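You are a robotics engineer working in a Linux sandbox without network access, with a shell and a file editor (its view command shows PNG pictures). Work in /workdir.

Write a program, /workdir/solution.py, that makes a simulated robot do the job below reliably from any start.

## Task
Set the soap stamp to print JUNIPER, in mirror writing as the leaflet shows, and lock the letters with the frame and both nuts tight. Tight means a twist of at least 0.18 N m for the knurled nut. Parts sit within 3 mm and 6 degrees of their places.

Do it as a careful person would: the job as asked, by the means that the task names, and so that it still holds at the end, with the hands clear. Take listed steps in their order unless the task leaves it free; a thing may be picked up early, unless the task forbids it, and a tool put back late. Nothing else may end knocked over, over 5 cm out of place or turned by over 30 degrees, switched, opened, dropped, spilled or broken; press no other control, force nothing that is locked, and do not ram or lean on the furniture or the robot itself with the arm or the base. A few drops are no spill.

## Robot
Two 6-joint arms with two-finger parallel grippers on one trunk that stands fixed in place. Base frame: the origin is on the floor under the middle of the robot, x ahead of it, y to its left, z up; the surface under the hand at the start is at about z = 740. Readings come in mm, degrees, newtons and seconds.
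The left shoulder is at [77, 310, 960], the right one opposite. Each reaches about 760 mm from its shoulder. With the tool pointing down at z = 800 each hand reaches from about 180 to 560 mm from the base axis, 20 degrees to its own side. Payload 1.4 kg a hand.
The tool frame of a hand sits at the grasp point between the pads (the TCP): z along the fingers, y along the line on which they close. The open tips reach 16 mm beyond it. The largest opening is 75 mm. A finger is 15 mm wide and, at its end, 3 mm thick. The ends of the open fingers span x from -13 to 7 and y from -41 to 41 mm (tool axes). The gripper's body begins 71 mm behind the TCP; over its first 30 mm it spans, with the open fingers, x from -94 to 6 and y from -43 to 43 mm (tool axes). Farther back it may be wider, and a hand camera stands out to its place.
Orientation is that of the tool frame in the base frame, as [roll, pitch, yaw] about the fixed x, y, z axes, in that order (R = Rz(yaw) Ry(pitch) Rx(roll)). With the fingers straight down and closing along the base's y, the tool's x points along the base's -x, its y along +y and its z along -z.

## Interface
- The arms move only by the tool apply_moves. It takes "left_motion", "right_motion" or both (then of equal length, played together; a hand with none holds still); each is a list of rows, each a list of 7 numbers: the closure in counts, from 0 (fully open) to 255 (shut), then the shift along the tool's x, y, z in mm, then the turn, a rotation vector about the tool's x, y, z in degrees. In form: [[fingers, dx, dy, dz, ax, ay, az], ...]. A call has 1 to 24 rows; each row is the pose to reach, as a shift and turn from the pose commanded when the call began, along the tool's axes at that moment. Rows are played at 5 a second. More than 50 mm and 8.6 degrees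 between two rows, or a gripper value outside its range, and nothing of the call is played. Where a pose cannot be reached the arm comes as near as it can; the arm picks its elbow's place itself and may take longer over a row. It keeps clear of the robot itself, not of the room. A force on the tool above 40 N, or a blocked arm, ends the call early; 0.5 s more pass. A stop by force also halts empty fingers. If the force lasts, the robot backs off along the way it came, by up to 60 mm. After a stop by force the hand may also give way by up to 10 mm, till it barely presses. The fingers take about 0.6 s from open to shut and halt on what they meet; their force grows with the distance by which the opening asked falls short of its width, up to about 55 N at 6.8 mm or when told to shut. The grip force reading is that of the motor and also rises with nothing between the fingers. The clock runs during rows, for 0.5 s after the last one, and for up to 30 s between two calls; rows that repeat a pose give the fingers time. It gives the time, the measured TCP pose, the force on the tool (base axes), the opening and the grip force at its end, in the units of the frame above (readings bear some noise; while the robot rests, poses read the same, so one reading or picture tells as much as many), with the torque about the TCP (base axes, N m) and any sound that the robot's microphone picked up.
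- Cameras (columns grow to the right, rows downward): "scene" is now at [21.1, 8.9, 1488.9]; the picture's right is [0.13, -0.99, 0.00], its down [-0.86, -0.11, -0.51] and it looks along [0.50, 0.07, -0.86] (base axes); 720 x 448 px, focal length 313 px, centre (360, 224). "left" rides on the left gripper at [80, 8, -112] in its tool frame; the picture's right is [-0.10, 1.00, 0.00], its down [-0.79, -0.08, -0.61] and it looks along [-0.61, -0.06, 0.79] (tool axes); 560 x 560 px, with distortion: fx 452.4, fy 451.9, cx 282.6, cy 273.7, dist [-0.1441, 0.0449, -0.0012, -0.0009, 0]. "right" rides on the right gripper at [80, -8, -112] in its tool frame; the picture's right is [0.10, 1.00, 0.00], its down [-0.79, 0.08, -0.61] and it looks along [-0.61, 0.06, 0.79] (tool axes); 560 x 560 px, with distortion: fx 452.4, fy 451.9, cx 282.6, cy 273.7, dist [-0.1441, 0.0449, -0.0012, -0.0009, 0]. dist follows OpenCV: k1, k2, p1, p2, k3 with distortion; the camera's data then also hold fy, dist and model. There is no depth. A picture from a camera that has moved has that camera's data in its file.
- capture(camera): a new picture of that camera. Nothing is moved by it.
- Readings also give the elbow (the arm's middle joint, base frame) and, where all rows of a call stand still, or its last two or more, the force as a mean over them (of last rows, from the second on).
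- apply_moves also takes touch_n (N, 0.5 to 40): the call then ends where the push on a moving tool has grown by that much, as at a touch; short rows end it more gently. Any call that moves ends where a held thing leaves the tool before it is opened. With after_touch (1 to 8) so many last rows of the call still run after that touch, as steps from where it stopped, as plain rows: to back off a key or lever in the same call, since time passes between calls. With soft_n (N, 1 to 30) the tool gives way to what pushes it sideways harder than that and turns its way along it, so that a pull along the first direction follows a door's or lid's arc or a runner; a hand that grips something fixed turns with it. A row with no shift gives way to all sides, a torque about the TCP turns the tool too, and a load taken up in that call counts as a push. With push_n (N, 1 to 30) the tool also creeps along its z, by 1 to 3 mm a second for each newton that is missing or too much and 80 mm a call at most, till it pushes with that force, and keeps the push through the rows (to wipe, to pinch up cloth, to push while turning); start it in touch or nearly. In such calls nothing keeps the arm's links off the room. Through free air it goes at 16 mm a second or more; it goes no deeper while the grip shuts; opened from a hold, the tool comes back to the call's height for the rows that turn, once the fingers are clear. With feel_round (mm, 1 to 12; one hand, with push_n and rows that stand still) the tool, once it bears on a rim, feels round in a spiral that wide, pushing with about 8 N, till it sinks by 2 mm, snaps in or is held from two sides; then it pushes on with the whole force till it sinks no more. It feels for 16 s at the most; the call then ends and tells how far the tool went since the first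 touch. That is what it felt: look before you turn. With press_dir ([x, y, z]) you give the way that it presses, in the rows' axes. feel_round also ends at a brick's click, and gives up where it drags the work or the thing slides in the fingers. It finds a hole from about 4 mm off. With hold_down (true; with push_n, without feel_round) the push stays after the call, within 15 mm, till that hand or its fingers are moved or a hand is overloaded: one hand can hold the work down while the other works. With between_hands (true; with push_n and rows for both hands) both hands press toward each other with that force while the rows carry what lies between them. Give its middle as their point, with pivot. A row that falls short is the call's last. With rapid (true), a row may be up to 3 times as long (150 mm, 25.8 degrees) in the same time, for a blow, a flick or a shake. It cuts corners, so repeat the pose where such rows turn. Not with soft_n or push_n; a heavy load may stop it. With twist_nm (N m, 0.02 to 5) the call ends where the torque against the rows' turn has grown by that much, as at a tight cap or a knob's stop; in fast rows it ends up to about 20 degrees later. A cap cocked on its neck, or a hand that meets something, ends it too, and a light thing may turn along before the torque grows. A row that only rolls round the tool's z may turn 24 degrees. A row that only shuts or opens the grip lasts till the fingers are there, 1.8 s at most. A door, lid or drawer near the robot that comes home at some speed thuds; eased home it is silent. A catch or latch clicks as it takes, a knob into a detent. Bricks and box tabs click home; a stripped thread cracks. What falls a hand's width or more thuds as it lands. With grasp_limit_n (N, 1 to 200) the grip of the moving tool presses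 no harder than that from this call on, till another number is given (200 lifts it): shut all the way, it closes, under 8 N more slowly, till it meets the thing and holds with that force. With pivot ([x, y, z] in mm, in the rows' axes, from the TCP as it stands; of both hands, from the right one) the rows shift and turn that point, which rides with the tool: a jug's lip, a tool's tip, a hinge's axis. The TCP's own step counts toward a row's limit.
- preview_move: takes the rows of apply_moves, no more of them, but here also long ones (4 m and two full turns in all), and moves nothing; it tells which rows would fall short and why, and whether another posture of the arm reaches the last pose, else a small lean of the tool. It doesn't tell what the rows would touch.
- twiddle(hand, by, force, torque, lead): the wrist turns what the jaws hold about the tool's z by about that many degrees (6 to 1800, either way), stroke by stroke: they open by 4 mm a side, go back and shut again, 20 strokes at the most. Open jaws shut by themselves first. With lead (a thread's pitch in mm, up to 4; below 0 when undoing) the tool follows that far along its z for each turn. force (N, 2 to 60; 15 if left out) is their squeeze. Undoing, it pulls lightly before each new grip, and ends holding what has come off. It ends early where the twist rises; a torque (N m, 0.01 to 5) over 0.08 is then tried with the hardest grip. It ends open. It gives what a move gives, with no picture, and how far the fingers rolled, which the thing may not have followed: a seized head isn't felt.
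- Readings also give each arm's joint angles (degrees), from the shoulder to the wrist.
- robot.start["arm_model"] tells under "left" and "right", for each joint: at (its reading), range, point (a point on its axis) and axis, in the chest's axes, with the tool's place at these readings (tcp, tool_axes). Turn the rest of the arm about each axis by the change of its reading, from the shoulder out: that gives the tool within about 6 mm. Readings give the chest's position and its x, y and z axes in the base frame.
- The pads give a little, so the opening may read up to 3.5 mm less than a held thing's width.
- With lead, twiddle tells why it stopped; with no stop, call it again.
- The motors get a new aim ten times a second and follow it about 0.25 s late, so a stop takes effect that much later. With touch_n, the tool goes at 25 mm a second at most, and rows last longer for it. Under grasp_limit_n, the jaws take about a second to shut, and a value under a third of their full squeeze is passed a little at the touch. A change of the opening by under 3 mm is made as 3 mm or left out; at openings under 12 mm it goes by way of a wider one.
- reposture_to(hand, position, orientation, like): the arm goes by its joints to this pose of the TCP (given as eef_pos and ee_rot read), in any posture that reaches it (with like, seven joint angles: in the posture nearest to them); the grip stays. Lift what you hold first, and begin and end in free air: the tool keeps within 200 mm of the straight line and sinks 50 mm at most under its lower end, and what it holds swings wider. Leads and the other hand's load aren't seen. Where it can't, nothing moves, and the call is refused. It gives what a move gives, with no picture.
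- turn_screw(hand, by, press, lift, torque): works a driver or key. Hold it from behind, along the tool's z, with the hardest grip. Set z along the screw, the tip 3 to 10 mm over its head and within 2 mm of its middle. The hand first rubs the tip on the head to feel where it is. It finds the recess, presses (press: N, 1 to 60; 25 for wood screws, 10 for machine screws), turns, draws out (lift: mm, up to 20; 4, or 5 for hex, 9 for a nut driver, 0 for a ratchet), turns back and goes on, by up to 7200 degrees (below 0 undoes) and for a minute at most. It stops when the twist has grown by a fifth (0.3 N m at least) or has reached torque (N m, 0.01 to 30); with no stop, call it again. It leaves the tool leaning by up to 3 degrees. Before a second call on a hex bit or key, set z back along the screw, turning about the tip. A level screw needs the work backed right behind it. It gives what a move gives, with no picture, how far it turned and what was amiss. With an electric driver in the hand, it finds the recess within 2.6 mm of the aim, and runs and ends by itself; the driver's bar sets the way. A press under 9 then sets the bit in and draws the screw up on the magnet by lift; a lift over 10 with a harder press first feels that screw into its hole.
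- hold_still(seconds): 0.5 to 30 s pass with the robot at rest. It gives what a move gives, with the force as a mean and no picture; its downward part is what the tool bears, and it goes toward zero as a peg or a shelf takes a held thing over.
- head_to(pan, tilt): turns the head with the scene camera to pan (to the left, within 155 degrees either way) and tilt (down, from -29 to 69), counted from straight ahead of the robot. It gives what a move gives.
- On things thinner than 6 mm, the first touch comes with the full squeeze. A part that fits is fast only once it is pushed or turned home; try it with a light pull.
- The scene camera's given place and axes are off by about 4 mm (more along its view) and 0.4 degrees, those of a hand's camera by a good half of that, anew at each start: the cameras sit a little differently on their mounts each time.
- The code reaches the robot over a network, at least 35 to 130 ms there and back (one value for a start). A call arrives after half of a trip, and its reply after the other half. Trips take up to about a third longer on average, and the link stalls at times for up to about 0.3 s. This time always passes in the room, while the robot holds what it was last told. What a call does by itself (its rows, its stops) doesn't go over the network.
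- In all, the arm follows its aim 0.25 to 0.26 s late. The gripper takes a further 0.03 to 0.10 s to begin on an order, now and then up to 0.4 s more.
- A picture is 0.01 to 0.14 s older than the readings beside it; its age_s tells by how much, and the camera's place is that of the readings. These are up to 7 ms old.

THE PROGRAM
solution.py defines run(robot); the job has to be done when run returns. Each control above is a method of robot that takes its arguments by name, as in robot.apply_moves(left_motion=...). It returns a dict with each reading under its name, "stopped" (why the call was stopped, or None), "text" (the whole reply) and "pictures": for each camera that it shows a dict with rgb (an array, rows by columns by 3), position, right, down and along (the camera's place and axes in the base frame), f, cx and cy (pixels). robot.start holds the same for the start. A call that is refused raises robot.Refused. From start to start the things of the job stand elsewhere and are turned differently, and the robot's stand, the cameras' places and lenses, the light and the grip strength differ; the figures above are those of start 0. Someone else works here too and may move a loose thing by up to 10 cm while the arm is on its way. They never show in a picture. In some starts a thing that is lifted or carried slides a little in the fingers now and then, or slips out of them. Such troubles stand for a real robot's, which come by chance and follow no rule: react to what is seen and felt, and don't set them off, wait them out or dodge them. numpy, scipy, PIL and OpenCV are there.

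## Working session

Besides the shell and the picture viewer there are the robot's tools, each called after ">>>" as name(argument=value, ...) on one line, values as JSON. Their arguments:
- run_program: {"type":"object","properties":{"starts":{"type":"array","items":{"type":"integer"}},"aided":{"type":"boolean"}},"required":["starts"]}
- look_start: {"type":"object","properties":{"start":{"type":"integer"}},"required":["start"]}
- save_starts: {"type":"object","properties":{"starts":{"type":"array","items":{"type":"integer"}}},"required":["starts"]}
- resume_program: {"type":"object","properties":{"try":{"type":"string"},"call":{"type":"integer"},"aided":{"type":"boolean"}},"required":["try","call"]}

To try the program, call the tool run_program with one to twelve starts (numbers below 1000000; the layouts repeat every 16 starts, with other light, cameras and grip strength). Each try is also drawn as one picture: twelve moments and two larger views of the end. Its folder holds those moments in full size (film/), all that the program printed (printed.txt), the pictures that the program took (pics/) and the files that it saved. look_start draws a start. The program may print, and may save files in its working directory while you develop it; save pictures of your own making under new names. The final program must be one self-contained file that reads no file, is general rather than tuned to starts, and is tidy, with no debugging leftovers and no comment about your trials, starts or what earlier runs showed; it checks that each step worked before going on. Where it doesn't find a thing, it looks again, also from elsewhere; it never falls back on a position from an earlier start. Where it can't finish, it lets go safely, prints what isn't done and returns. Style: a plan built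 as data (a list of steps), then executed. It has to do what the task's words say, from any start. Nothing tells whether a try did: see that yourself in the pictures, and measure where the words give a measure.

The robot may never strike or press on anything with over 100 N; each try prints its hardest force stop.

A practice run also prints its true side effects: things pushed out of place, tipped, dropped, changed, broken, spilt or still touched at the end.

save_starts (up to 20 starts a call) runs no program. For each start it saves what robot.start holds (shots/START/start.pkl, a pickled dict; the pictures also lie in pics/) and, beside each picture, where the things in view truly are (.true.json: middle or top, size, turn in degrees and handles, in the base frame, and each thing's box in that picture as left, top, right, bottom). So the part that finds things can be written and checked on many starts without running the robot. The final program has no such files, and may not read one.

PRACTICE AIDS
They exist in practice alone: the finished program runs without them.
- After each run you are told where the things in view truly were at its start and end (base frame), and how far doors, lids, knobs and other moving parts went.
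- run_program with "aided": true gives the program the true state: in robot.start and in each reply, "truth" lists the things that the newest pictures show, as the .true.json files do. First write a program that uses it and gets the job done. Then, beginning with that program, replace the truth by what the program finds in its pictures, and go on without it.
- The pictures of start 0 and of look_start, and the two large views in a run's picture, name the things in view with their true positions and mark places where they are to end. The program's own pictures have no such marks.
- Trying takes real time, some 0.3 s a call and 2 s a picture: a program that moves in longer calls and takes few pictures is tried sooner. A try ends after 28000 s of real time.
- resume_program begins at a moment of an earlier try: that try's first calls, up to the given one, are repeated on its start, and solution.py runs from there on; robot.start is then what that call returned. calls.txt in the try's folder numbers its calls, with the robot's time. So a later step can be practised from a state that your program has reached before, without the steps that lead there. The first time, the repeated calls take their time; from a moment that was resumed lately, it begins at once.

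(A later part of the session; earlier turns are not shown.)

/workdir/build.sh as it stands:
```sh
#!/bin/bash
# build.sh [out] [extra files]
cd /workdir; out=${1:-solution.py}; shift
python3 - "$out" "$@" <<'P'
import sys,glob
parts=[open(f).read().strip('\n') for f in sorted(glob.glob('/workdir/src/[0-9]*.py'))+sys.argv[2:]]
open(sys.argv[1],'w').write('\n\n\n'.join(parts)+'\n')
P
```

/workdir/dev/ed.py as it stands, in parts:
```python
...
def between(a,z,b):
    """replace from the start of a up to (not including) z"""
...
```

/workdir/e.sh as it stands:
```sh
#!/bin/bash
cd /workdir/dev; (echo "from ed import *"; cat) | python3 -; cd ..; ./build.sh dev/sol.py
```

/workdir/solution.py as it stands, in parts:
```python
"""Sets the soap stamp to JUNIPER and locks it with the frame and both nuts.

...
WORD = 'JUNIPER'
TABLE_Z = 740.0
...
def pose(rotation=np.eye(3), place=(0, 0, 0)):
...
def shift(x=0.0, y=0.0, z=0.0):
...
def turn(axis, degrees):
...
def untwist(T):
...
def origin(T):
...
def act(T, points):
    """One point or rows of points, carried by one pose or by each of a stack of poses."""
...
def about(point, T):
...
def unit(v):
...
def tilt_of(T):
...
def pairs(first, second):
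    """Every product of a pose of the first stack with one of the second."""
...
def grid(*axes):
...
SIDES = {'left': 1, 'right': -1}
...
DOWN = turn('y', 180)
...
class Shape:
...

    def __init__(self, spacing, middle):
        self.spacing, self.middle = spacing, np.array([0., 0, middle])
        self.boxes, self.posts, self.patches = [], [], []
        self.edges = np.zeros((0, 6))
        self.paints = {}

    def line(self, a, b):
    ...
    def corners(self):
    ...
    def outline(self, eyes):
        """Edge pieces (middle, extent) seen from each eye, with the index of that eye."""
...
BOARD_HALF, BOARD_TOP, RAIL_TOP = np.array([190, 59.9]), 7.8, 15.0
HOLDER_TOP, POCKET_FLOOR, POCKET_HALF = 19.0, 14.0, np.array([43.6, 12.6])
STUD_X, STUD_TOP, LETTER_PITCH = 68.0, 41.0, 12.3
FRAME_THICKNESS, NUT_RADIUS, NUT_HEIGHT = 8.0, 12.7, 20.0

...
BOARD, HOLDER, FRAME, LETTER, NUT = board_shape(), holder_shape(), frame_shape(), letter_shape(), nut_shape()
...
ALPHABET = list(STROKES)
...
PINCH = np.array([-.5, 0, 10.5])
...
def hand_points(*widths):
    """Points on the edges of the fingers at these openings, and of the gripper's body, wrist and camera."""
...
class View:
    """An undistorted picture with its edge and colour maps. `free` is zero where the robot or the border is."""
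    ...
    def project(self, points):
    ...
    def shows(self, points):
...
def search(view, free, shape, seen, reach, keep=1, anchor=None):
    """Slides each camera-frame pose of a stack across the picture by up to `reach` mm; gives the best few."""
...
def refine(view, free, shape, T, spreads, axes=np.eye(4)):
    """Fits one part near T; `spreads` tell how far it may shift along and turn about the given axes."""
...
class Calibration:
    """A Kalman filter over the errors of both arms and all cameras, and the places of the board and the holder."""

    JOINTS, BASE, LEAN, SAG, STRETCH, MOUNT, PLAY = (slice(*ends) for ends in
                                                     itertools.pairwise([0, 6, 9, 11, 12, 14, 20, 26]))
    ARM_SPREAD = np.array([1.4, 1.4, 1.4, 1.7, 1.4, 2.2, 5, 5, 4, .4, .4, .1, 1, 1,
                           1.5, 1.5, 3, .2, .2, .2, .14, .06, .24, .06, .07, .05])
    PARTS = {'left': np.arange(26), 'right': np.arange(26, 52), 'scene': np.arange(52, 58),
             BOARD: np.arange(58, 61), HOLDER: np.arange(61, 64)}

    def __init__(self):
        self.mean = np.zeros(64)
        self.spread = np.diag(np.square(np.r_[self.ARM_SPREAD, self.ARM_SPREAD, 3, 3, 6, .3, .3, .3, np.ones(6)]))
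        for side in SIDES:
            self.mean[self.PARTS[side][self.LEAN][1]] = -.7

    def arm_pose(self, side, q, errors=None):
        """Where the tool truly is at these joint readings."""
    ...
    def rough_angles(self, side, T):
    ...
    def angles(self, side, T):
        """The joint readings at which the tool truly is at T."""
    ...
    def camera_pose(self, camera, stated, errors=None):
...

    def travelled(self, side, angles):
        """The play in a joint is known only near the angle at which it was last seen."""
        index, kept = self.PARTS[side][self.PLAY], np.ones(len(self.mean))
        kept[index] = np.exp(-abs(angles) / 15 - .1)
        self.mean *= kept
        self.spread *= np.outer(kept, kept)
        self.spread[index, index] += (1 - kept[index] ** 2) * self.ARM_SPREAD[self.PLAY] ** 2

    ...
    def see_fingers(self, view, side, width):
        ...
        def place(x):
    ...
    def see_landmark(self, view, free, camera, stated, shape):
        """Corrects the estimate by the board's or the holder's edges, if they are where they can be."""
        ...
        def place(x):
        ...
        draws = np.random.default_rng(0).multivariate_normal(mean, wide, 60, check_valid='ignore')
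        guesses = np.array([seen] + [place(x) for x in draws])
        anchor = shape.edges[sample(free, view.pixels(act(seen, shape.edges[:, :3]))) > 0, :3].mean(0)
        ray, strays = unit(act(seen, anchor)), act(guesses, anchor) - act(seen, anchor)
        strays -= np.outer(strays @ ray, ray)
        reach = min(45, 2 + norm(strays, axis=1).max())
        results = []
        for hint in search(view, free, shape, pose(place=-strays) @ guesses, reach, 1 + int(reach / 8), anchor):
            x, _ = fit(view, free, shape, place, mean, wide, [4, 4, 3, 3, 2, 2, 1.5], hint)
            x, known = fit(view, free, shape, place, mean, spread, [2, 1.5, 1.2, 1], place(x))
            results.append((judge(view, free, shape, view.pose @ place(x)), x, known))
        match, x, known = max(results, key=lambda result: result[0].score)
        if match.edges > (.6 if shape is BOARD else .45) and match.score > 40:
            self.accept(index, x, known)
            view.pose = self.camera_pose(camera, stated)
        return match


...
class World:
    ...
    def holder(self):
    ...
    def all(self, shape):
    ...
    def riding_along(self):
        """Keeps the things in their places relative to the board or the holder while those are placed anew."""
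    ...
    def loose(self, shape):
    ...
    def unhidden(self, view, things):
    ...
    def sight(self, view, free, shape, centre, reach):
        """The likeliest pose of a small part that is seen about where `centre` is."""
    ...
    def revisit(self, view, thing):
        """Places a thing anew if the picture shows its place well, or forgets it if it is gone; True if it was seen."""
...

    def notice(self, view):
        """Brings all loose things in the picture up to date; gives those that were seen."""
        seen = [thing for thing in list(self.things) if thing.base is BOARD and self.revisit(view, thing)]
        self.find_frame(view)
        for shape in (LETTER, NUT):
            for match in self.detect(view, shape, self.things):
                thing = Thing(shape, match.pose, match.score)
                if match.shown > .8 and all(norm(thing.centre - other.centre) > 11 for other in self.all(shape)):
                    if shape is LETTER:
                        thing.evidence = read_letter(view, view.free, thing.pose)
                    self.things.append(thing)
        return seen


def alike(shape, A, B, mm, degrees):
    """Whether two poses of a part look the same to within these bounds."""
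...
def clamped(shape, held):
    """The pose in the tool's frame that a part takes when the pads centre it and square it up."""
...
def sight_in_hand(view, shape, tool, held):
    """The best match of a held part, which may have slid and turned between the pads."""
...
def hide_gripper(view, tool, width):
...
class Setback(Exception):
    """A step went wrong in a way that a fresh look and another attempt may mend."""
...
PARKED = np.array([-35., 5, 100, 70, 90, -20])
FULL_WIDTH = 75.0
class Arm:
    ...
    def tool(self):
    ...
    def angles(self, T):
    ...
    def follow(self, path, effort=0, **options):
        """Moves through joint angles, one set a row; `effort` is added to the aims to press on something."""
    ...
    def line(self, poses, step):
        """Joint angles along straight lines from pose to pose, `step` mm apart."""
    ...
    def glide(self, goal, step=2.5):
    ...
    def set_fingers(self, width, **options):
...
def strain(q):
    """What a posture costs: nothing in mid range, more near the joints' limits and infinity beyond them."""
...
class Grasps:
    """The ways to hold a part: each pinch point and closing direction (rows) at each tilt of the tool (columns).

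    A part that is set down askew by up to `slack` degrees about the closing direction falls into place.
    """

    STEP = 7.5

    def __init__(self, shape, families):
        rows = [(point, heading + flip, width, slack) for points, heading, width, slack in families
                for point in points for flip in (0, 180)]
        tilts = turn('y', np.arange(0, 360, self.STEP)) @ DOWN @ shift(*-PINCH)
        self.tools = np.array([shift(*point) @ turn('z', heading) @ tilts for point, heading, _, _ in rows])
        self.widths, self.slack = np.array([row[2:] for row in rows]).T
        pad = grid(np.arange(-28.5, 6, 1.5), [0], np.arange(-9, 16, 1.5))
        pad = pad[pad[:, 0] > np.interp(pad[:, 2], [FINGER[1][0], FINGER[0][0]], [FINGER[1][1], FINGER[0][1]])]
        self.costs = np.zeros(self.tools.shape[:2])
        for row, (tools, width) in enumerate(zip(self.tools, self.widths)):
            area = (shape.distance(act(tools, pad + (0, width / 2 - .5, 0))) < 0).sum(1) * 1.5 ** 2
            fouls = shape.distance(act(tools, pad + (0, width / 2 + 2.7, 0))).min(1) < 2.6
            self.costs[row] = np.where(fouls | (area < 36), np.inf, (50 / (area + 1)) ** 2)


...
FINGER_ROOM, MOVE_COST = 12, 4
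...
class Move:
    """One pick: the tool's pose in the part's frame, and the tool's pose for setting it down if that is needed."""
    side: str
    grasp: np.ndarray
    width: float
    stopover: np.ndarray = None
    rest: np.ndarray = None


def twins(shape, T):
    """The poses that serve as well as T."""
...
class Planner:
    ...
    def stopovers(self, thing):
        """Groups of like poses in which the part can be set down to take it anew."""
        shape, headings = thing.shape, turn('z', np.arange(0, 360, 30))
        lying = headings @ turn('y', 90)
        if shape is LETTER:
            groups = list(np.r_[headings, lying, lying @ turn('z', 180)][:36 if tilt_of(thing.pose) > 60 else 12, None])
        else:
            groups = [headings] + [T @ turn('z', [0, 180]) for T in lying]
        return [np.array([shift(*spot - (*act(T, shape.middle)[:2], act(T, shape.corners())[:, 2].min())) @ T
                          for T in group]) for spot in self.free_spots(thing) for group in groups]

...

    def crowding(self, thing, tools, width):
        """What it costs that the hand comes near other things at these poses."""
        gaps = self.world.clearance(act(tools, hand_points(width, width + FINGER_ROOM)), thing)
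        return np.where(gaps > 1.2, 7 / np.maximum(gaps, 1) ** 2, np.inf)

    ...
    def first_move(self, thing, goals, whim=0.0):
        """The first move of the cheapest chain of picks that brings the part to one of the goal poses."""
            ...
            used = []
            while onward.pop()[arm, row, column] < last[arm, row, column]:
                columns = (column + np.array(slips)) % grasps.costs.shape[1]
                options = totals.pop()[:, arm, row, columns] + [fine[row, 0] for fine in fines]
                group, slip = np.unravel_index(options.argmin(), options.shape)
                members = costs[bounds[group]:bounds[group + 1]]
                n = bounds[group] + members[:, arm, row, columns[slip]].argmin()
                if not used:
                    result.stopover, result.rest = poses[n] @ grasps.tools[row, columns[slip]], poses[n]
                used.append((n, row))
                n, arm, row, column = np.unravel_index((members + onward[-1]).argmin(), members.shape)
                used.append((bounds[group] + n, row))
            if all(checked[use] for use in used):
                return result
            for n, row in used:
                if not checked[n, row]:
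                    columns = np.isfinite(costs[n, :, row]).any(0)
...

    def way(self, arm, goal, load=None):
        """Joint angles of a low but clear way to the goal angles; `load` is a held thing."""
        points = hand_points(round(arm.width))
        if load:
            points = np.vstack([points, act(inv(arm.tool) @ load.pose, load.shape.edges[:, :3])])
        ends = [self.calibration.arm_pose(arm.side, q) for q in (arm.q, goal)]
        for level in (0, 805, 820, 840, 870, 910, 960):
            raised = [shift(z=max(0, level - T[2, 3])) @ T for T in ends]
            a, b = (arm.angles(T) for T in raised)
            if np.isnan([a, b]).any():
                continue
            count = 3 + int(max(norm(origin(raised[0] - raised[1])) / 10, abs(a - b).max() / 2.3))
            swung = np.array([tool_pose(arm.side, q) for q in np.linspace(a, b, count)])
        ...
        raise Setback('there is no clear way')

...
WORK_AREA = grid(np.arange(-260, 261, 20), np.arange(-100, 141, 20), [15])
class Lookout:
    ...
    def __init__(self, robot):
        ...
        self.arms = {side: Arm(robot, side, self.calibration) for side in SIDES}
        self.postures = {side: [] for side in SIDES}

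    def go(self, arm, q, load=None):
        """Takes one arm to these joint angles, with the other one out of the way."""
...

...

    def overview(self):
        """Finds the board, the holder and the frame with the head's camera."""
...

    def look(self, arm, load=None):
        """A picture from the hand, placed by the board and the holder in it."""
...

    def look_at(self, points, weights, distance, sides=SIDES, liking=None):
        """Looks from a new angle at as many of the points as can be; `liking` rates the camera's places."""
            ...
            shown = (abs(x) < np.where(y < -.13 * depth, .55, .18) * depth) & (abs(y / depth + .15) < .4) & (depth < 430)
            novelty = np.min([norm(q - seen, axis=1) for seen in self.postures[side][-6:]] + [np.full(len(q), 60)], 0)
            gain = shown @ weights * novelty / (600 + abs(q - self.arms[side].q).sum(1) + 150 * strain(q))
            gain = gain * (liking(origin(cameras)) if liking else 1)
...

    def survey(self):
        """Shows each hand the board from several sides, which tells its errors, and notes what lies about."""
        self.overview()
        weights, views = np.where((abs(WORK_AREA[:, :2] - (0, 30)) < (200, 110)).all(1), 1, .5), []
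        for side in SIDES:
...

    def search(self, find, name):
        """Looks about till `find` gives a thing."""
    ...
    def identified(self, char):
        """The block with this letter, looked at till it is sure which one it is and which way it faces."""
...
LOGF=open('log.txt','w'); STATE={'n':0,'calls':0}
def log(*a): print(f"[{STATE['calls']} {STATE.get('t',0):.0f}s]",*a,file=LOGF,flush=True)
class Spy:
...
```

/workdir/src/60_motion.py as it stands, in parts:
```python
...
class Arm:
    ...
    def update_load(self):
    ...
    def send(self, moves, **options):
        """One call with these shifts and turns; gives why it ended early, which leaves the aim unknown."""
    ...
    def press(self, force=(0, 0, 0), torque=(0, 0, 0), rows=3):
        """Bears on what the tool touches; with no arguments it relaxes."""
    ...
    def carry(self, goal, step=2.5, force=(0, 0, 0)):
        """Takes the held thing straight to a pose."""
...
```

```bash
cd /workdir && ./e.sh <<'E'
rep(".2, .2, .2, .14, .06, .24, .06, .07, .05])",".2, .2, .2, .06, .05, .05, .08, .06, .06])")
rep("[1]] = -.7","[1]] = -.4")
rep('''        self.spread = np.diag(np.square(np.r_[self.ARM_SPREAD, self.ARM_SPREAD, 3, 3, 6, .3, .3, .3, np.ones(6)]))
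''','''        self.prior = np.diag(np.square(np.r_[self.ARM_SPREAD, self.ARM_SPREAD, 3, 3, 6, .3, .3, .3, 3, 3, .5, 3, 3, 1]))
        self.spread = self.prior.copy()
''')
rep('''    def travelled(self''','''    def doubt(self, share):
        """Gives back a share of the first uncertainty, so that an early misfit can be outweighed."""
        self.spread += share * self.prior

    def travelled(self''')
rep("[4, 4, 3, 3, 2, 2, 1.5], hint)","[6, 6, 4, 4, 3, 2, 1.5], hint)")
rep("[2, 1.5, 1.2, 1], place(x))","[1.9, 1.5, 1.2, 1], place(x))")
rep('''    def way(self, arm, goal, load=None):
        """Joint angles of a low but clear way to the goal angles; `load` is a held thing."""
        points = hand_points(round(arm.width))
        if load:
            points = np.vstack([points, act(inv(arm.tool) @ load.pose, load.shape.edges[:, :3])])
''','''    def placing_costs(self, arm, poses):
        """What it costs to bring the held thing to each of these poses, as it now sits in the fingers."""
        tools = poses @ inv(arm.held)
        costs = strain(self.calibration.rough_angles(arm.side, tools))
        usable = np.isfinite(costs)
        costs[usable] += self.crowding(arm.load, tools[usable], round(arm.width), .2)
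        return costs

    def resting_pose(self, arm, wanted):
        """The pose most like the wanted one in which the held thing can be let go."""
        shape = arm.load.shape
        rests = np.concatenate(self.stopovers(arm.load))
        tilts = np.arange(-20, 21, 5)
        poses = pairs(rests, inv(arm.held) @ about(act(arm.held, shape.middle), turn('y', tilts)) @ arm.held)
        poses = shift(z=TABLE_Z + BOARD_TOP - act(poses, shape.corners())[..., 2].min(1)) @ poses
        costs = (np.tile((tilts / 12) ** 2, len(rests)) + 10 * norm((poses - wanted)[:, :3, :3], axis=(1, 2))
                 + norm(origin(poses - wanted), axis=1) / 50)
        for some in np.array_split(np.argsort(costs), 12):
            totals = costs[some] + self.placing_costs(arm, poses[some])
            if np.isfinite(totals.min()):
                return poses[some[totals.argmin()]]
        raise Setback('there is no place to set it down')

    def stroke(self, nut):
        """An arm, and the tool's poses relative to the nut's foot, for the longest clockwise turn of a nut."""
        headings, options = turn('z', np.arange(360, -360, -7.5)) @ shift(z=16.5), []
        for tilt in np.arange(-30, 31, 7.5):
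            grasps = headings @ turn('y', tilt) @ DOWN @ shift(*-PINCH)
            tools = shift(*origin(nut.pose)[:2], TABLE_Z + FRAME_SEAT + FRAME_THICKNESS) @ grasps
            clear = np.isfinite(self.crowding(nut, tools, 2 * NUT_RADIUS, 2))
            for side in SIDES:
                usable = clear & (strain(self.calibration.rough_angles(side, tools)) < 2.5)
                for first, last in np.flatnonzero(np.diff(np.r_[0, usable, 0])).reshape(-1, 2):
                    options.append((min(last - first, 25) - abs(tilt) / 10, side, grasps[first:last][:25]))
        if not options:
            raise Setback('the nut is out of reach')
        return max(options, key=lambda option: option[0])[1:]

    def way(self, arm, goal):
        """Joint angles of a low but clear way to the goal angles."""
        points, load = hand_points(round(arm.width)), arm.load
        if load:
            points = np.vstack([points, act(arm.held, load.shape.edges[:, :3])])
''')
rep('''    def crowding(self, thing, tools, width):''','''    def crowding(self, thing, tools, width, least=1.2):''')
rep("np.where(gaps > 1.2, 7","np.where(gaps > least, 7")
rep('''    """One pick: the tool's pose in the part's frame, and the tool's pose for setting it down if that is needed."""''','''    """One pick: the tool's pose in the part's frame, and the part's next pose unless it goes straight to its place."""''')
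rep('''    stopover: np.ndarray = None
    rest: np.ndarray = None
''','''    stopover: np.ndarray = None
''')
rep("result.stopover, result.rest = poses[n] @ grasps.tools[row, columns[slip]], poses[n]","result.stopover = poses[n]")
rep("[:36 if tilt_of(thing.pose) > 60 else 12, None])","[:36 if tilt_of(thing.pose) > 30 else 12, None])")
rep("FRAME_THICKNESS, NUT_RADIUS, NUT_HEIGHT = 8.0, 12.7, 20.0","FRAME_SEAT, FRAME_THICKNESS, NUT_RADIUS, NUT_HEIGHT = 19.7, 8.0, 12.7, 20.0")
between('''    def go(self, arm, q, load=None):''','''    def overview''','''    def go(self, arm, q):
        """Takes one arm to these joint angles, with the other one out of the way."""
        for other in self.arms.values():
            if other is not arm:
                self.park(other)
        arm.follow(self.planner.way(arm, q))

    def park(self, arm):
        if abs(arm.q - PARKED).max() > 5:
            arm.follow(self.planner.way(arm, PARKED))

''')
between('''    def look(self, arm, load=None):''','''    def look_at''','''    def place_picture(self, picture, side, q, width):
        """The view in a hand's picture, placed by the board and the holder in it."""
        view, calibration = View(picture), self.calibration
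        if width > FULL_WIDTH - 1:
            calibration.see_fingers(view, side, FULL_WIDTH)
        view.pose = calibration.camera_pose(side, q)
        hide_gripper(view, calibration.arm_pose(side, q), width)
        free = self.world.unhidden(view, self.world.things)
        with self.world.riding_along():
            view.landmarks = {shape: calibration.see_landmark(view, free, side, q, shape) for shape in (BOARD, HOLDER)}
        return view

    def look(self, arm):
        shot = self.robot.capture(camera=arm.side)['pictures'][arm.side], arm.side, arm.q, arm.width
        self.shots = self.shots[-11:] + [shot]
        view = self.place_picture(*shot)
        arm.update_load()
        return view

''')
rep("        self.postures = {side: [] for side in SIDES}\n","        self.shots = []\n")
rep("""            novelty = np.min([norm(q - seen, axis=1) for seen in self.postures[side][-6:]] + [np.full(len(q), 60)], 0)
""","""            novelty = np.min([norm(q - shot[2], axis=1) for shot in self.shots if shot[1] == side]
                             + [np.full(len(q), 60)], 0)
""")
between('''        weights, views = np.where''','''    def search(self, find''','''        weights = np.where((abs(WORK_AREA[:, :2] - (0, 30)) < (200, 110)).all(1), 1, .5)
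        for side in SIDES:
            weights = weights ** .3
            for _ in range(4):
                self.calibration.doubt(.05)
                points = act(self.world.board, WORK_AREA)
                view = self.look_at(points, weights, 310, [side], lambda cameras: cameras[:, 2] - TABLE_Z)
                weights = weights * np.where(view.shows(points), .4, 1)
        for last in (False, True):
            self.calibration.doubt(0 if last else .05)
            for shot in self.shots[-8:]:
                self.calibration.travelled(shot[1], np.full(6, 90))
                view = self.place_picture(*shot)
                if last:
                    self.world.notice(view)
        for side in SIDES:
            self.calibration.travelled(side, np.full(6, 90))

''')
rep('''    def notice(self, view):''','''    def notice(self, view, held=None):''')
rep("[thing for thing in list(self.things) if thing.base is BOARD and self.revisit(view, thing)]","[thing for thing in list(self.things)\n                if thing.base is BOARD and thing is not held and self.revisit(view, thing)]")
E
cat > src/80_job.py <<'E'
# ---------------------------------------------------------------------------------------------------- handling

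def above(tool, height):
    """The tool's pose when it is drawn up by that much within the plane of its pads."""
    return shift(*height * unit((0, 0, 1) - tool[:3, 1] * tool[2, 1])) @ tool


class Handler(Lookout):
    """Picks things up, turns them over and sets them down."""

    def __init__(self, robot):
        super().__init__(robot)
        self.whim = 0.0

    def pick(self, thing, move):
        arm, world, planned = self.arms[move.side], self.world, thing.pose
        height = max(22, TABLE_Z + 42 - act(planned @ move.grasp, PINCH)[2])
        self.go(arm, arm.angles(above(planned @ move.grasp, height + 20)))
        arm.set_fingers(move.width + FINGER_ROOM)
        arm.glide(above(planned @ move.grasp, height), 5)
        if thing not in world.notice(self.look(arm)) or not alike(thing.shape, thing.pose, planned, 12, 12):
            return None
        grasp = thing.pose @ move.grasp
        if np.isinf(self.planner.crowding(thing, grasp[None], move.width, .2)[0]):
            return None
        arm.follow(arm.line([arm.tool, above(grasp, height - 5), grasp], 2.5))
        arm.set_fingers(0)
        if not move.width - 4 < arm.width < move.width + 1.5:
            self.release(arm, move.width)
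            return None
        arm.load, arm.held, thing.base = thing, clamped(thing.shape, inv(arm.tool) @ thing.pose), BOARD
        arm.glide(shift(z=height + 5) @ arm.tool, 6)
        return arm

    def release(self, arm, width, height=25):
        arm.set_fingers(width + FINGER_ROOM)
        arm.load = None
        arm.glide(above(arm.tool, height), 5)

    def look_at_load(self, arm):
        """Finds how the held thing now sits in the fingers."""
        view = self.look(arm)
        match = sight_in_hand(view, arm.load.shape, arm.tool, arm.held)
        if match.edges < .4:
            raise Setback('the held thing cannot be made out')
        arm.held = inv(arm.tool) @ match.pose
        arm.update_load()
        return view

    def bring_over(self, arm, goal, height):
        self.go(arm, arm.angles(shift(z=height) @ goal @ inv(arm.held)))
        return self.look_at_load(arm)

    def set_down(self, arm, wanted):
        thing = arm.load
        if thing.shape is FRAME:
            rests = twins(FRAME, self.world.board @ RAILS)
            rest = rests[self.planner.placing_costs(arm, rests).argmin()]
            self.bring_over(arm, rest, 35)
        else:
            self.world.notice(self.bring_over(arm, self.planner.resting_pose(arm, wanted), 35), thing)
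            rest = self.planner.resting_pose(arm, wanted)
            if not alike(thing.shape, shift(z=35) @ rest, thing.pose, 15, 25):
                self.bring_over(arm, rest, 35)
        arm.carry(shift(z=30) @ rest, 4)
        arm.carry(shift(z=-.7) @ rest, 3)
        self.release(arm, arm.width)
        thing.pose, thing.score = settled(thing.shape, rest), 0
        self.world.notice(self.look(arm))

    def fetch(self, find, goals, height):
        """Takes the thing that `find` gives, regrasping as needed, to that height over one of the goals.

        The goals are poses in the holder's frame. Gives the arm and the index of the goal that it can reach.
        """
        for _ in range(12):
            thing = find()
            move = self.planner.first_move(thing, self.world.holder @ goals, self.whim)
            arm = self.pick(thing, move)
            if arm is None:
                self.whim += .3
            elif move.stopover is not None:
                self.set_down(arm, move.stopover)
            else:
                costs = self.planner.placing_costs(arm, self.world.holder @ goals)
                if np.isinf(costs.min()):
                    costs = self.planner.placing_costs(arm, shift(z=height) @ self.world.holder @ goals)
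                choice = costs.argmin()
                if np.isfinite(costs[choice]):
                    view = self.bring_over(arm, self.world.holder @ goals[choice], height)
                    if np.isfinite(self.planner.placing_costs(arm, self.world.holder @ goals[[choice]])[0]):
                        return arm, choice, view
                self.set_down(arm, self.world.holder @ goals[choice])
        raise Setback('no grasp took hold as it should')


# --------------------------------------------------------------------------------------------------------- job

LETTER_WIDTH, ENTRY_ROLL = 12.0, 9.0


def letter_entry(index, lean, gap, inset, height, roll):
    """A letter's pose in the holder's frame: `gap` from the row so far, and leaning toward one long wall of the pocket.

    The low edge of its foot is `inset` from that wall and `height` over the floor.
    """
    return (shift(POCKET_HALF[0] - (index + .5) * LETTER_WIDTH - gap, lean * (inset - POCKET_HALF[1]),
                  POCKET_FLOOR + height) @ turn('x', lean * roll) @ shift(y=lean * 12))


class Job(Handler):
    """The steps of the job."""

    def on_holder(self, thing):
        return inv(self.world.holder) @ thing.pose

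    def along_holder(self, *vector):
        return self.world.holder[:3, :3] @ vector

    def set_letter(self, index):
        leans = (1, -1)
        goals = np.array([letter_entry(index, lean, .5, .5, 0, ENTRY_ROLL * .7) for lean in leans])
        arm, choice, view = self.fetch(lambda: self.identified(WORD[index]), goals, 36)
        letter, lean = arm.load, leans[choice]
        for _ in range(6):
            if self.slip_in(arm, index, lean):
                break
            arm.glide(shift(z=28) @ arm.tool, 4)
            self.look_at_load(arm)
        else:
            raise Setback('the letter does not go into the pocket')
        self.release(arm, arm.width)
        letter.base = HOLDER
        view = self.look(arm)
        letter.pose = self.world.sight(view, view.free, LETTER, letter.centre, 3).pose

    def slip_in(self, arm, index, lean):
        """Dips one edge of the foot into the pocket, stands the letter up along that wall and closes up the row."""
        def at(*place):
            return self.world.holder @ letter_entry(index, lean, *place)

        def foot_heights():
            return act(self.on_holder(arm.load), grid([0], [-12, 12], [0]))[:, 2] - POCKET_FLOOR

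        gap = 4.5 if index < len(WORD) - 1 else .8
        arm.follow(arm.line([arm.tool] + [at(5, 3, z, ENTRY_ROLL) @ inv(arm.held) for z in (28, 9)], 3))
        self.look_at_load(arm)
        arm.follow(arm.line([arm.tool] + [at(gap, 3, z, ENTRY_ROLL) @ inv(arm.held) for z in (7, -1.5)], 1.5))
        if foot_heights().min() > 3.5:
            return False
        arm.press(self.along_holder(0, -2 * lean, -1.5))
        arm.carry(at(gap, .3, 0, 1), 2, self.along_holder(0, -lean, -2.5))
        arm.press(self.along_holder(2.2, 0, -.8), rows=4)
        arm.press((0, 0, -2))
        arm.press(rows=1)
        self.look_at_load(arm)
        return foot_heights().max() < 2.8

    def put_on_frame(self):
        goals = twins(FRAME, shift(z=FRAME_SEAT + 2))
        arm, choice, _ = self.fetch(lambda: self.search(lambda: self.world.all(FRAME), 'the frame')[0], goals, 42)
        frame = arm.load

        def at(height):
            return self.world.holder @ shift(z=height - FRAME_SEAT - 2) @ goals[choice]

        def height():
            return act(self.on_holder(frame), grid([-STUD_X, STUD_X], [0], [0]))[:, 2].max()

        for _ in range(10):
            arm.carry(at(STUD_TOP + 7), 2.5)
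            self.look_at_load(arm)
            arm.carry(at(STUD_TOP - 4), 1.5)
            self.look_at_load(arm)
            if height() < STUD_TOP - 1.5:
                arm.carry(at(FRAME_SEAT + 9), 1.5)
                if height() < FRAME_SEAT + 13:
                    arm.carry(at(FRAME_SEAT - 2), 1.5)
                    self.look_at_load(arm)
                    if height() < FRAME_SEAT + 4:
                        break
        else:
            raise Setback('the frame does not go over the studs and the letters')
        self.release(arm, arm.width, 35)
        frame.base, frame.pose = HOLDER, at(FRAME_SEAT)
        self.look(arm)

    def start_nut(self, end):
        goals = twins(NUT, shift(end * STUD_X, 0, STUD_TOP - 7))
        arm, choice, _ = self.fetch(lambda: self.search(lambda: self.world.loose(NUT), 'a nut')[0], goals, 30)
        nut = arm.load

        def at(height):
            return self.world.holder @ shift(z=height + 7) @ goals[choice]

        for _ in range(6):
            arm.carry(at(6), 2.5)
            self.look_at_load(arm)
            arm.carry(at(-3), 1.5)
            if self.on_holder(nut)[2, 3] > STUD_TOP - 2:
                down = (-arm.tool[2, :3]).tolist()
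                arm.send(np.zeros((5, 6)), push_n=6, feel_round=5, press_dir=down)
            else:
                arm.press((0, 0, -4))
            self.look_at_load(arm)
            x, y, z = origin(self.on_holder(nut))
            if z < STUD_TOP - 4 and math.hypot(x - end * STUD_X, y) < 3:
                break
            arm.glide(shift(z=12) @ arm.tool)
        else:
            raise Setback('the nut does not find the stud')
        arm.press()
        self.release(arm, arm.width)
        nut.base, nut.pose = HOLDER, at(z - STUD_TOP)
        return nut
E
cat > dev/dbg.py <<'E'
import pickle, time, os, traceback
cv2.setNumThreads(1)
np.set_printoptions(suppress=True,precision=1,linewidth=190)
LOGF=open('log.txt','w'); STATE={'n':0,'calls':0}
def log(*a): print(f"[{STATE['calls']} {STATE.get('t',0):.0f}s]",*a,file=LOGF,flush=True)
class Spy:
    def __init__(s,r): s.r=r; s.start=r.start; s.Refused=r.Refused
    def __getattr__(s,n):
        f=getattr(s.r,n)
        def g(**k):
            x=f(**k); STATE['calls']+=1; STATE['t']=x.get('time_s',STATE.get('t',0)); STATE['last']=x
            if 'truth' in x and n=='capture': STATE['truth']=x['truth']
            extra={a:b for a,b in x.items() if a not in s.start and a not in('truth','stopped','text')}
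            if x.get('stopped') or (extra and n!='capture' and any('mean' not in e and 'allow' not in e for e in extra)): log('  ',n,x.get('stopped'),{a:b for a,b in extra.items() if 'mean' not in a and 'allow' not in a})
            return x
        return g
def overlay(v,items,name):
    im=cv2.resize(v.rgb[:500,:,::-1],None,fx=2,fy=2,interpolation=cv2.INTER_CUBIC)
    for sh,T in items:
        P=sh.outline(origin(inv(T)@v.pose)[None])[0]
        for a,b in zip(v.project(act(T,P[:,:3]-P[:,3:]*.2))*2+.5,v.project(act(T,P[:,:3]+P[:,3:]*.2))*2+.5):
            cv2.line(im,tuple((a*16).clip(-1e5,1e5).astype(int)),tuple((b*16).clip(-1e5,1e5).astype(int)),(0,255,0),1,cv2.LINE_AA,4)
    cv2.imwrite(name,im,[cv2.IMWRITE_JPEG_QUALITY,88])
SHN={LETTER:'letter',NUT:'nut',FRAME:'frame',BOARD:'board',HOLDER:'holder'}
def show(job,v):
    w=job.world; overlay(v,[(BOARD,w.board),(HOLDER,w.holder)]+[(t.shape,t.pose) for t in w.things],f"v{v.call:04d}.jpg")
def snap(job):
    w=job.world
    return dict(mean=w.calibration.mean.copy(),spread=w.calibration.spread.copy(),things=[(SHN[t.shape],t.pose,t.score,t.evidence,SHN[t.base]) for t in w.things],
        arms={s:(a.motors,a.slack,a.width,a.closure,a.aim,w.things.index(a.load) if a.load in w.things else None,a.held) for s,a in job.arms.items()},truth=STATE.get('truth'))
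def truth(key):
    T=STATE.get('truth',[]); return [(t['name'][:8],t['centre'],t.get('yaw'),t.get('tilt')) for t in T if any(k in t['name'] for k in key.split(','))]
def name(t): return ALPHABET[t.evidence.max(1).argmax()] if t.shape is LETTER else SHN[t.shape]
def true_of(t):
    T=[x for x in STATE.get('truth',[]) if SHN[t.shape] in x['name']]
    if not T: return ''
    x=min(T,key=lambda x:norm(x['centre']-t.centre)); return f"true:{x['name'][7]} d{t.centre-x['centre']} z{x['centre'][2]:.0f} yaw{x.get('yaw')} tilt{x.get('tilt')}"
def wrap(cls,n,before=None,after=None):
    f=getattr(cls,n)
    def g(*a,**k):
        s=before(*a,**k) if before else None
        r=f(*a,**k)
        if after: after(s,r,*a,**k)
        return r
    setattr(cls,n,g)
def rel(t): return untwist(inv(STATE['job'].world.holder)@t.pose)
wrap(Lookout,'__init__',lambda s,r:STATE.update(job=s))
def _b(job,pic,side,q,width):
    if 'call' not in pic: pic['call']=STATE['calls']
    pickle.dump(dict(snap(job),shot=(dict(pic,rgb=None),side,q,width)),open(f"s{pic['call']:04d}.pkl",'wb'))
def _a(s,v,job,pic,side,q,width):
    v.call=pic['call']; show(job,v); L=[(round(float(m.edges),2),round(float(m.shown),2)) for m in v.landmarks.values()]
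    if STATE['calls']<40 or any(e<.55 and s>.15 for e,s in L): log('  look',v.call,side,L,job.calibration.mean[58:])
wrap(Lookout,'place_picture',_b,_a)
def _a(s,r,w,v,held=None):
    show(STATE['job'],v)
    for t in s:
        if t not in w.things: log('  lost',name(t),t.centre)
    for t in w.things:
        if t not in s: log('  new',name(t),t.centre,'tilt %.0f score %.0f'%(tilt_of(t.pose),t.score))
wrap(World,'notice',lambda w,*a:list(w.things),_a)
wrap(Handler,'pick',lambda j,t,m:log('pick',name(t),t.centre,'tilt %.0f'%tilt_of(t.pose),m.side,act(m.grasp,PINCH),m.width,'lean %.0f'%(180-tilt_of(t.pose@m.grasp)),'direct' if m.stopover is None else untwist(m.stopover)),
     lambda s,r,j,t,m:log('  picked' if r else '  PICK FAILED',j.arms[m.side].width))
def _a(s,v,j,arm): show(j,v); log('  in hand',rel(arm.load),'slip',untwist(about(-PINCH,arm.held@inv(s)))[[0,2,4]],true_of(arm.load))
wrap(Handler,'look_at_load',lambda j,arm:arm.held,_a)
wrap(Handler,'set_down',lambda j,arm,w:arm.load,lambda t,r,j,arm,w:log('  set down',t.centre,'tilt %.0f'%tilt_of(t.pose),t in j.world.things,true_of(t)))
def _a(s,r,arm,*a,**k):
    if arm.load and abs(rel(arm.load)[1])<15 and rel(arm.load)[2]<48: log('     ',rel(arm.load))
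wrap(Arm,'send',None,_a)
def _a(s,r,j,i):
    t=[t for t in j.world.things if t.base is HOLDER and name(t)==WORD[i]]
    if t: log('SET',WORD[i],rel(t[0]),true_of(t[0]),truth('holder'),'cpu %.0f'%time.process_time())
wrap(Job,'set_letter',None,_a)
wrap(Setback,'__init__',lambda s,*a:log('SETBACK',*a))
E
cat > dev/x6.py <<'E'
def run(robot):
    n=int(os.getcwd().split('start')[1]); robot=Spy(robot); job=Job(robot); w=job.world; job.survey()
    if n in(11,27):
        for i in range(7): job.set_letter(i)
    job.put_on_frame(); log(truth('frame,holder'))
    nut=job.start_nut(-1); side,G=job.planner.stroke(nut); arm=job.arms[side]; log(side,len(G),tilt_of(G[0]))
    P=shift(*origin(nut.pose)); job.go(arm,arm.angles(shift(z=25)@P@G[0])); arm.set_fingers(37); job.look(arm); arm.glide(P@G[0])
    for k in range(18):
        arm.set_fingers(0,8); z=arm.tool[2,3]; wd=arm.width; arm.follow([arm.angles(P@g) for g in G[1:]],(0,0,-1.5)); dz=arm.tool[2,3]-z
        log(k,'dz %.2f'%dz,wd,arm.width,arm.moment,(arm.aim-arm.motors).round(2).tolist()); arm.press(rows=1); arm.set_fingers(37)
        arm.follow([arm.angles(P@g) for g in G[-3::-2]],rapid=True)
        v=job.look(arm); m=refine(v,v.free,NUT,nut.pose,[.2,.2,2,.3,.3,1]); nut.pose=shift(z=m.pose[2,3]-nut.pose[2,3])@nut.pose; show(job,v); log('   ',rel(nut),'%.2f'%m.edges,true_of(nut),truth('holder'),untwist(inv(P@G[0])@arm.tool)); P=shift(*origin(nut.pose))
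    arm.set_fingers(0)
    for tq in [.1,.2,.2,.3,.3,.3,.4,.4,.5,.5]:
        T=arm.tool; arm.press((0,0,-4),(0,0,-tq)); log(tq,untwist(inv(T)@arm.tool),arm.moment)
    arm.press(); job.release(arm,25); job.look(arm); log(truth('holder,nut'))
E
./build.sh solution.py dev/dbg.py dev/x6.py; cp solution.py dev/sol_x.py; cd tmp && python3 ../dev/sol_x.py
```

```text
(no output)
```

>>> run_program(starts=[11,27,43,6], aided=true)

```text
start 11: the program crashed; ended at 104 s after 44 calls; force stops 0; side effects: none; picture: runs/018_start11/film.png
truly, at the start (base frame, mm): type holder middle [476.0, 212.0, 760.0], turned -89.0 degrees; letter j type block middle [307.0, 342.0, 760.0], turned -33.0 degrees; letter u type block middle [282.0, 132.0, 752.0], turned 179.0 degrees; letter n type block middle [281.0, 298.0, 752.0], turned 60.0 degrees; letter i type block middle [319.0, 26.0, 760.0], turned -90.0 degrees; letter p type block middle [280.0, 206.0, 752.0], turned -67.0 degrees; letter e type block middle [284.0, 245.0, 752.0], turned 176.0 degrees; letter r type block middle [365.0, 314.0, 760.0], turned -167.0 degrees; locking frame middle [386.0, 190.0, 759.0], turned -90.0 degrees; knurled nut middle [426.0, 381.0, 750.0], turned 91.0 degrees; knurled nut middle [383.0, 50.0, 758.0], turned 90.0 degrees; letter a type block middle [319.0, 272.0, 760.0], turned -90.0 degrees; letter l type block middle [319.0, 149.0, 760.0], turned -90.0 degrees; type board middle [355.0, 190.0, 747.0], turned -90.0 degrees; gift tray middle [465.0, -170.0, 754.0], turned -90.0 degrees; face cloth middle [411.0, 540.0, 760.0], its own corners [[498.0, 575.0, 772.0], [422.0, 500.0, 742.0], [486.0, 497.0, 747.0], [295.0, 637.0, 750.0]], 28% lying open
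truly, at the end (base frame, mm): type holder middle [476.0, 212.0, 760.0], turned -89.0 degrees; letter j type block middle [477.0, 180.0, 766.0], turned -89.0 degrees; letter u type block middle [282.0, 132.0, 752.0], turned 179.0 degrees; letter n type block middle [281.0, 298.0, 752.0], turned 60.0 degrees; letter i type block middle [319.0, 26.0, 760.0], turned -90.0 degrees; letter p type block middle [280.0, 206.0, 752.0], turned -67.0 degrees; letter e type block middle [284.0, 245.0, 752.0], turned 176.0 degrees; letter r type block middle [365.0, 314.0, 760.0], turned -167.0 degrees; locking frame middle [386.0, 190.0, 759.0], turned -90.0 degrees; knurled nut middle [383.0, 50.0, 758.0], turned 90.0 degrees; type board middle [355.0, 190.0, 747.0], turned -90.0 degrees; leaflet middle [626.0, 190.0, 873.0], turned -90.0 degrees; letter l type block middle [319.0, 149.0, 760.0], turned -90.0 degrees; letter a type block middle [319.0, 272.0, 760.0], turned -90.0 degrees; new lavender soap bar middle [273.0, -614.0, 770.0], turned -1.0 degrees; new lavender soap bar middle [270.0, -671.0, 770.0], turned 1.0 degrees
Traceback (most recent call last):
  File "solution.py", line 1894, in run
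    for i in range(7): job.set_letter(i)
                       ~~~~~~~~~~~~~~^^^
  File "solution.py", line 1856, in g
    r=f(*a,**k)
  File "solution.py", line 1720, in set_letter
    arm, choice, view = self.fetch(lambda: self.identified(WORD[index]), goals, 36)
                        ~~~~~~~~~~^^^^^^^^^^^^^^^^^^^^^^^^^^^^^^^^^^^^^^^^^^^^^^^^^
  File "solution.py", line 1675, in fetch
    move = self.planner.first_move(thing, self.world.holder @ goals, self.whim)
  File "solution.py", line 1345, in first_move
    raise Setback('no grasp is within reach')
<run_path>.Setback: no grasp is within reach

start 27: the program crashed; ended at 127 s after 57 calls; force stops 0; side effects: none; picture: runs/018_start27/film.png
truly, at the start (base frame, mm): type holder middle [476.0, 213.0, 760.0], turned -89.0 degrees; letter j type block middle [307.0, 342.0, 760.0], turned -33.0 degrees; letter u type block middle [282.0, 132.0, 752.0], turned 179.0 degrees; letter n type block middle [281.0, 298.0, 752.0], turned 60.0 degrees; letter i type block middle [319.0, 26.0, 760.0], turned -90.0 degrees; letter p type block middle [280.0, 206.0, 752.0], turned -67.0 degrees; letter e type block middle [284.0, 245.0, 752.0], turned 176.0 degrees; letter r type block middle [365.0, 314.0, 760.0], turned -167.0 degrees; locking frame middle [386.0, 190.0, 759.0], turned -90.0 degrees; knurled nut middle [426.0, 381.0, 750.0], turned 91.0 degrees; knurled nut middle [383.0, 50.0, 758.0], turned 90.0 degrees; letter a type block middle [319.0, 272.0, 760.0], turned -90.0 degrees; letter l type block middle [319.0, 149.0, 760.0], turned -90.0 degrees; type board middle [355.0, 190.0, 747.0], turned -90.0 degrees; gift tray middle [465.0, -170.0, 754.0], turned -90.0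 degrees; face cloth middle [411.0, 540.0, 760.0], its own corners [[498.0, 575.0, 772.0], [422.0, 500.0, 742.0], [486.0, 497.0, 747.0], [294.0, 637.0, 750.0]], 28% lying open
truly, at the end (base frame, mm): type holder middle [476.0, 213.0, 760.0], turned -89.0 degrees; letter u type block middle [331.0, 201.0, 760.0], turned 150.0 degrees; letter n type block middle [281.0, 298.0, 752.0], turned 60.0 degrees; letter i type block middle [319.0, 26.0, 760.0], turned -90.0 degrees; letter p type block middle [280.0, 206.0, 752.0], turned -67.0 degrees; letter e type block middle [284.0, 245.0, 752.0], turned 176.0 degrees; letter r type block middle [365.0, 314.0, 760.0], turned -167.0 degrees; locking frame middle [386.0, 190.0, 759.0], turned -90.0 degrees; knurled nut middle [426.0, 381.0, 750.0], turned 91.0 degrees; knurled nut middle [383.0, 50.0, 758.0], turned 90.0 degrees; type board middle [355.0, 190.0, 747.0], turned -90.0 degrees; letter l type block middle [319.0, 149.0, 760.0], turned -90.0 degrees; letter a type block middle [319.0, 272.0, 760.0], turned -90.0 degrees; new lavender soap bar middle [273.0, -614.0, 770.0], turned -1.0 degrees; leaflet middle [626.0, 190.0, 873.0], turned -90.0 degrees; new lavender soap bar middle [270.0, -671.0, 770.0], turned 1.0 degrees
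Traceback (most recent call last):
  File "solution.py", line 1894, in run
    for i in range(7): job.set_letter(i)
                       ~~~~~~~~~~~~~~^^^
  File "solution.py", line 1856, in g
    r=f(*a,**k)
  File "solution.py", line 1720, in set_letter
    arm, choice, view = self.fetch(lambda: self.identified(WORD[index]), goals, 36)
                        ~~~~~~~~~~^^^^^^^^^^^^^^^^^^^^^^^^^^^^^^^^^^^^^^^^^^^^^^^^^
  File "solution.py", line 1680, in fetch
    self.set_down(arm, move.stopover)
    ~~~~~~~~~~~~~^^^^^^^^^^^^^^^^^^^^
  File "solution.py", line 1856, in g
    r=f(*a,**k)
  File "solution.py", line 1665, in set_down
    thing.pose, thing.score = settled(thing.shape, rest), 0
                              ^^^^^^^
NameError: name 'settled' is not defined

start 43: the program crashed; ended at 367 s after 158 calls; force stops 0; side effects: none; picture: runs/018_start43/film.png
truly, at the start (base frame, mm): type holder middle [476.0, 213.0, 760.0], turned -89.0 degrees; letter j type block middle [307.0, 342.0, 760.0], turned -33.0 degrees; letter u type block middle [282.0, 132.0, 752.0], turned 179.0 degrees; letter n type block middle [281.0, 298.0, 752.0], turned 60.0 degrees; letter i type block middle [319.0, 26.0, 760.0], turned -90.0 degrees; letter p type block middle [280.0, 206.0, 752.0], turned -67.0 degrees; letter e type block middle [284.0, 245.0, 752.0], turned 176.0 degrees; letter r type block middle [365.0, 314.0, 760.0], turned -167.0 degrees; locking frame middle [386.0, 190.0, 759.0], turned -90.0 degrees; knurled nut middle [426.0, 381.0, 750.0], turned 91.0 degrees; knurled nut middle [383.0, 50.0, 758.0], turned 90.0 degrees; letter a type block middle [319.0, 272.0, 760.0], turned -90.0 degrees; letter l type block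 middle [319.0, 149.0, 760.0], turned -90.0 degrees; type board middle [355.0, 190.0, 747.0], turned -90.0 degrees; face cloth middle [411.0, 540.0, 760.0], its own corners [[498.0, 575.0, 772.0], [422.0, 500.0, 742.0], [486.0, 497.0, 747.0], [294.0, 637.0, 750.0]], 28% lying open; gift tray middle [465.0, -170.0, 754.0], turned -90.0 degrees
truly, at the end (base frame, mm): type holder middle [476.0, 213.0, 760.0], turned -89.0 degrees; letter j type block middle [307.0, 342.0, 760.0], turned -33.0 degrees; letter u type block middle [282.0, 132.0, 752.0], turned 179.0 degrees; letter n type block middle [281.0, 298.0, 752.0], turned 60.0 degrees; letter i type block middle [319.0, 26.0, 760.0], turned -90.0 degrees; letter p type block middle [280.0, 206.0, 752.0], turned -67.0 degrees; letter e type block middle [284.0, 245.0, 752.0], turned 176.0 degrees; letter r type block middle [365.0, 314.0, 760.0], turned -167.0 degrees; locking frame middle [476.0, 212.0, 763.0], turned -89.0 degrees; knurled nut middle [426.0, 381.0, 750.0], turned 91.0 degrees; knurled nut middle [475.0, 281.0, 777.0], turned 156.0 degrees; leaflet middle [626.0, 190.0, 873.0], turned -90.0 degrees; type board middle [355.0, 190.0, 747.0], turned -90.0 degrees; letter a type block middle [319.0, 272.0, 760.0], turned -90.0 degrees; letter l type block middle [319.0, 149.0, 760.0], turned -90.0 degrees; slatted soap dish middle [562.0, 493.0, 749.0], turned -90.0 degrees
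Traceback (most recent call last):
  File "solution.py", line 1899, in run
    arm.set_fingers(0,8); z=arm.tool[2,3]; wd=arm.width; arm.follow([arm.angles(P@g) for g in G[1:]],(0,0,-1.5)); dz=arm.tool[2,3]-z
                                                         ~~~~~~~~~~^^^^^^^^^^^^^^^^^^^^^^^^^^^^^^^^^^^^^^^^^^^^^
  File "solution.py", line 1192, in follow
    self.play(path + np.array(leads[1:]) * (USUAL_LAG + BACKLASH) + self.effort(force), **options)
    ~~~~~~~~~^^^^^^^^^^^^^^^^^^^^^^^^^^^^^^^^^^^^^^^^^^^^^^^^^^^^^^^^^^^^^^^^^^^^^^^^^^^^^^^^^^^^^
  File "solution.py", line 1178, in play
    raise Setback(f'the {self.side} arm stopped: {stop}')
<run_path>.Setback: the left arm stopped: stopped in row 19 (left hand): the held thing left the tool; the commanded pose is now the measured one

start 6: the program ran to its end; ended at 421 s after 187 calls; force stops 0; side effects: none; picture: runs/018_start6/film.png
truly, at the start (base frame, mm): type holder middle [528.0, 140.0, 760.0], turned -90.0 degrees; letter j type block middle [367.0, 267.0, 760.0], turned -180.0 degrees; letter u type block middle [337.0, 43.0, 752.0], turned 2.0 degrees; letter n type block middle [451.0, 328.0, 760.0], turned 103.0 degrees; letter i type block middle [337.0, 121.0, 752.0], turned 180.0 degrees; letter p type block middle [411.0, 343.0, 756.0], turned 162.0 degrees; letter e type block middle [383.0, -12.0, 760.0], turned 39.0 degrees; letter r type block middle [477.0, 123.0, 752.0], turned 21.0 degrees; locking frame middle [436.0, 140.0, 759.0], turned -90.0 degrees; knurled nut middle [451.0, 275.0, 758.0], turned -31.0 degrees; knurled nut middle [351.0, 180.0, 758.0], turned 55.0 degrees; letter a type block middle [369.0, 222.0, 760.0], turned -90.0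 degrees; letter l type block middle [369.0, 99.0, 760.0], turned -90.0 degrees; type board middle [405.0, 140.0, 747.0], turned -90.0 degrees; face cloth middle [461.0, 490.0, 760.0], its own corners [[548.0, 525.0, 772.0], [472.0, 450.0, 742.0], [536.0, 447.0, 747.0], [345.0, 587.0, 750.0]], 28% lying open; gift tray middle [515.0, -220.0, 754.0], turned -90.0 degrees
truly, at the end (base frame, mm): type holder middle [528.0, 140.0, 760.0], turned -90.0 degrees; letter j type block middle [367.0, 267.0, 760.0], turned -180.0 degrees; letter u type block middle [337.0, 43.0, 752.0], turned 2.0 degrees; letter n type block middle [451.0, 328.0, 760.0], turned 103.0 degrees; letter i type block middle [337.0, 121.0, 752.0], turned 180.0 degrees; letter p type block middle [411.0, 343.0, 756.0], turned 162.0 degrees; letter e type block middle [383.0, -12.0, 760.0], turned 39.0 degrees; letter r type block middle [477.0, 123.0, 752.0], turned 21.0 degrees; locking frame middle [528.0, 141.0, 763.0], turned -90.0 degrees; knurled nut middle [451.0, 275.0, 758.0], turned -31.0 degrees; knurled nut middle [528.0, 208.0, 777.0], turned -8.0 degrees; type board middle [405.0, 140.0, 747.0], turned -90.0 degrees; leaflet middle [678.0, 140.0, 873.0], turned -90.0 degrees; letter a type block middle [369.0, 222.0, 760.0], turned -90.0 degrees; letter l type block middle [369.0, 99.0, 760.0], turned -90.0 degrees; slatted soap dish middle [612.0, 443.0, 749.0], turned -90.0 degrees
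```

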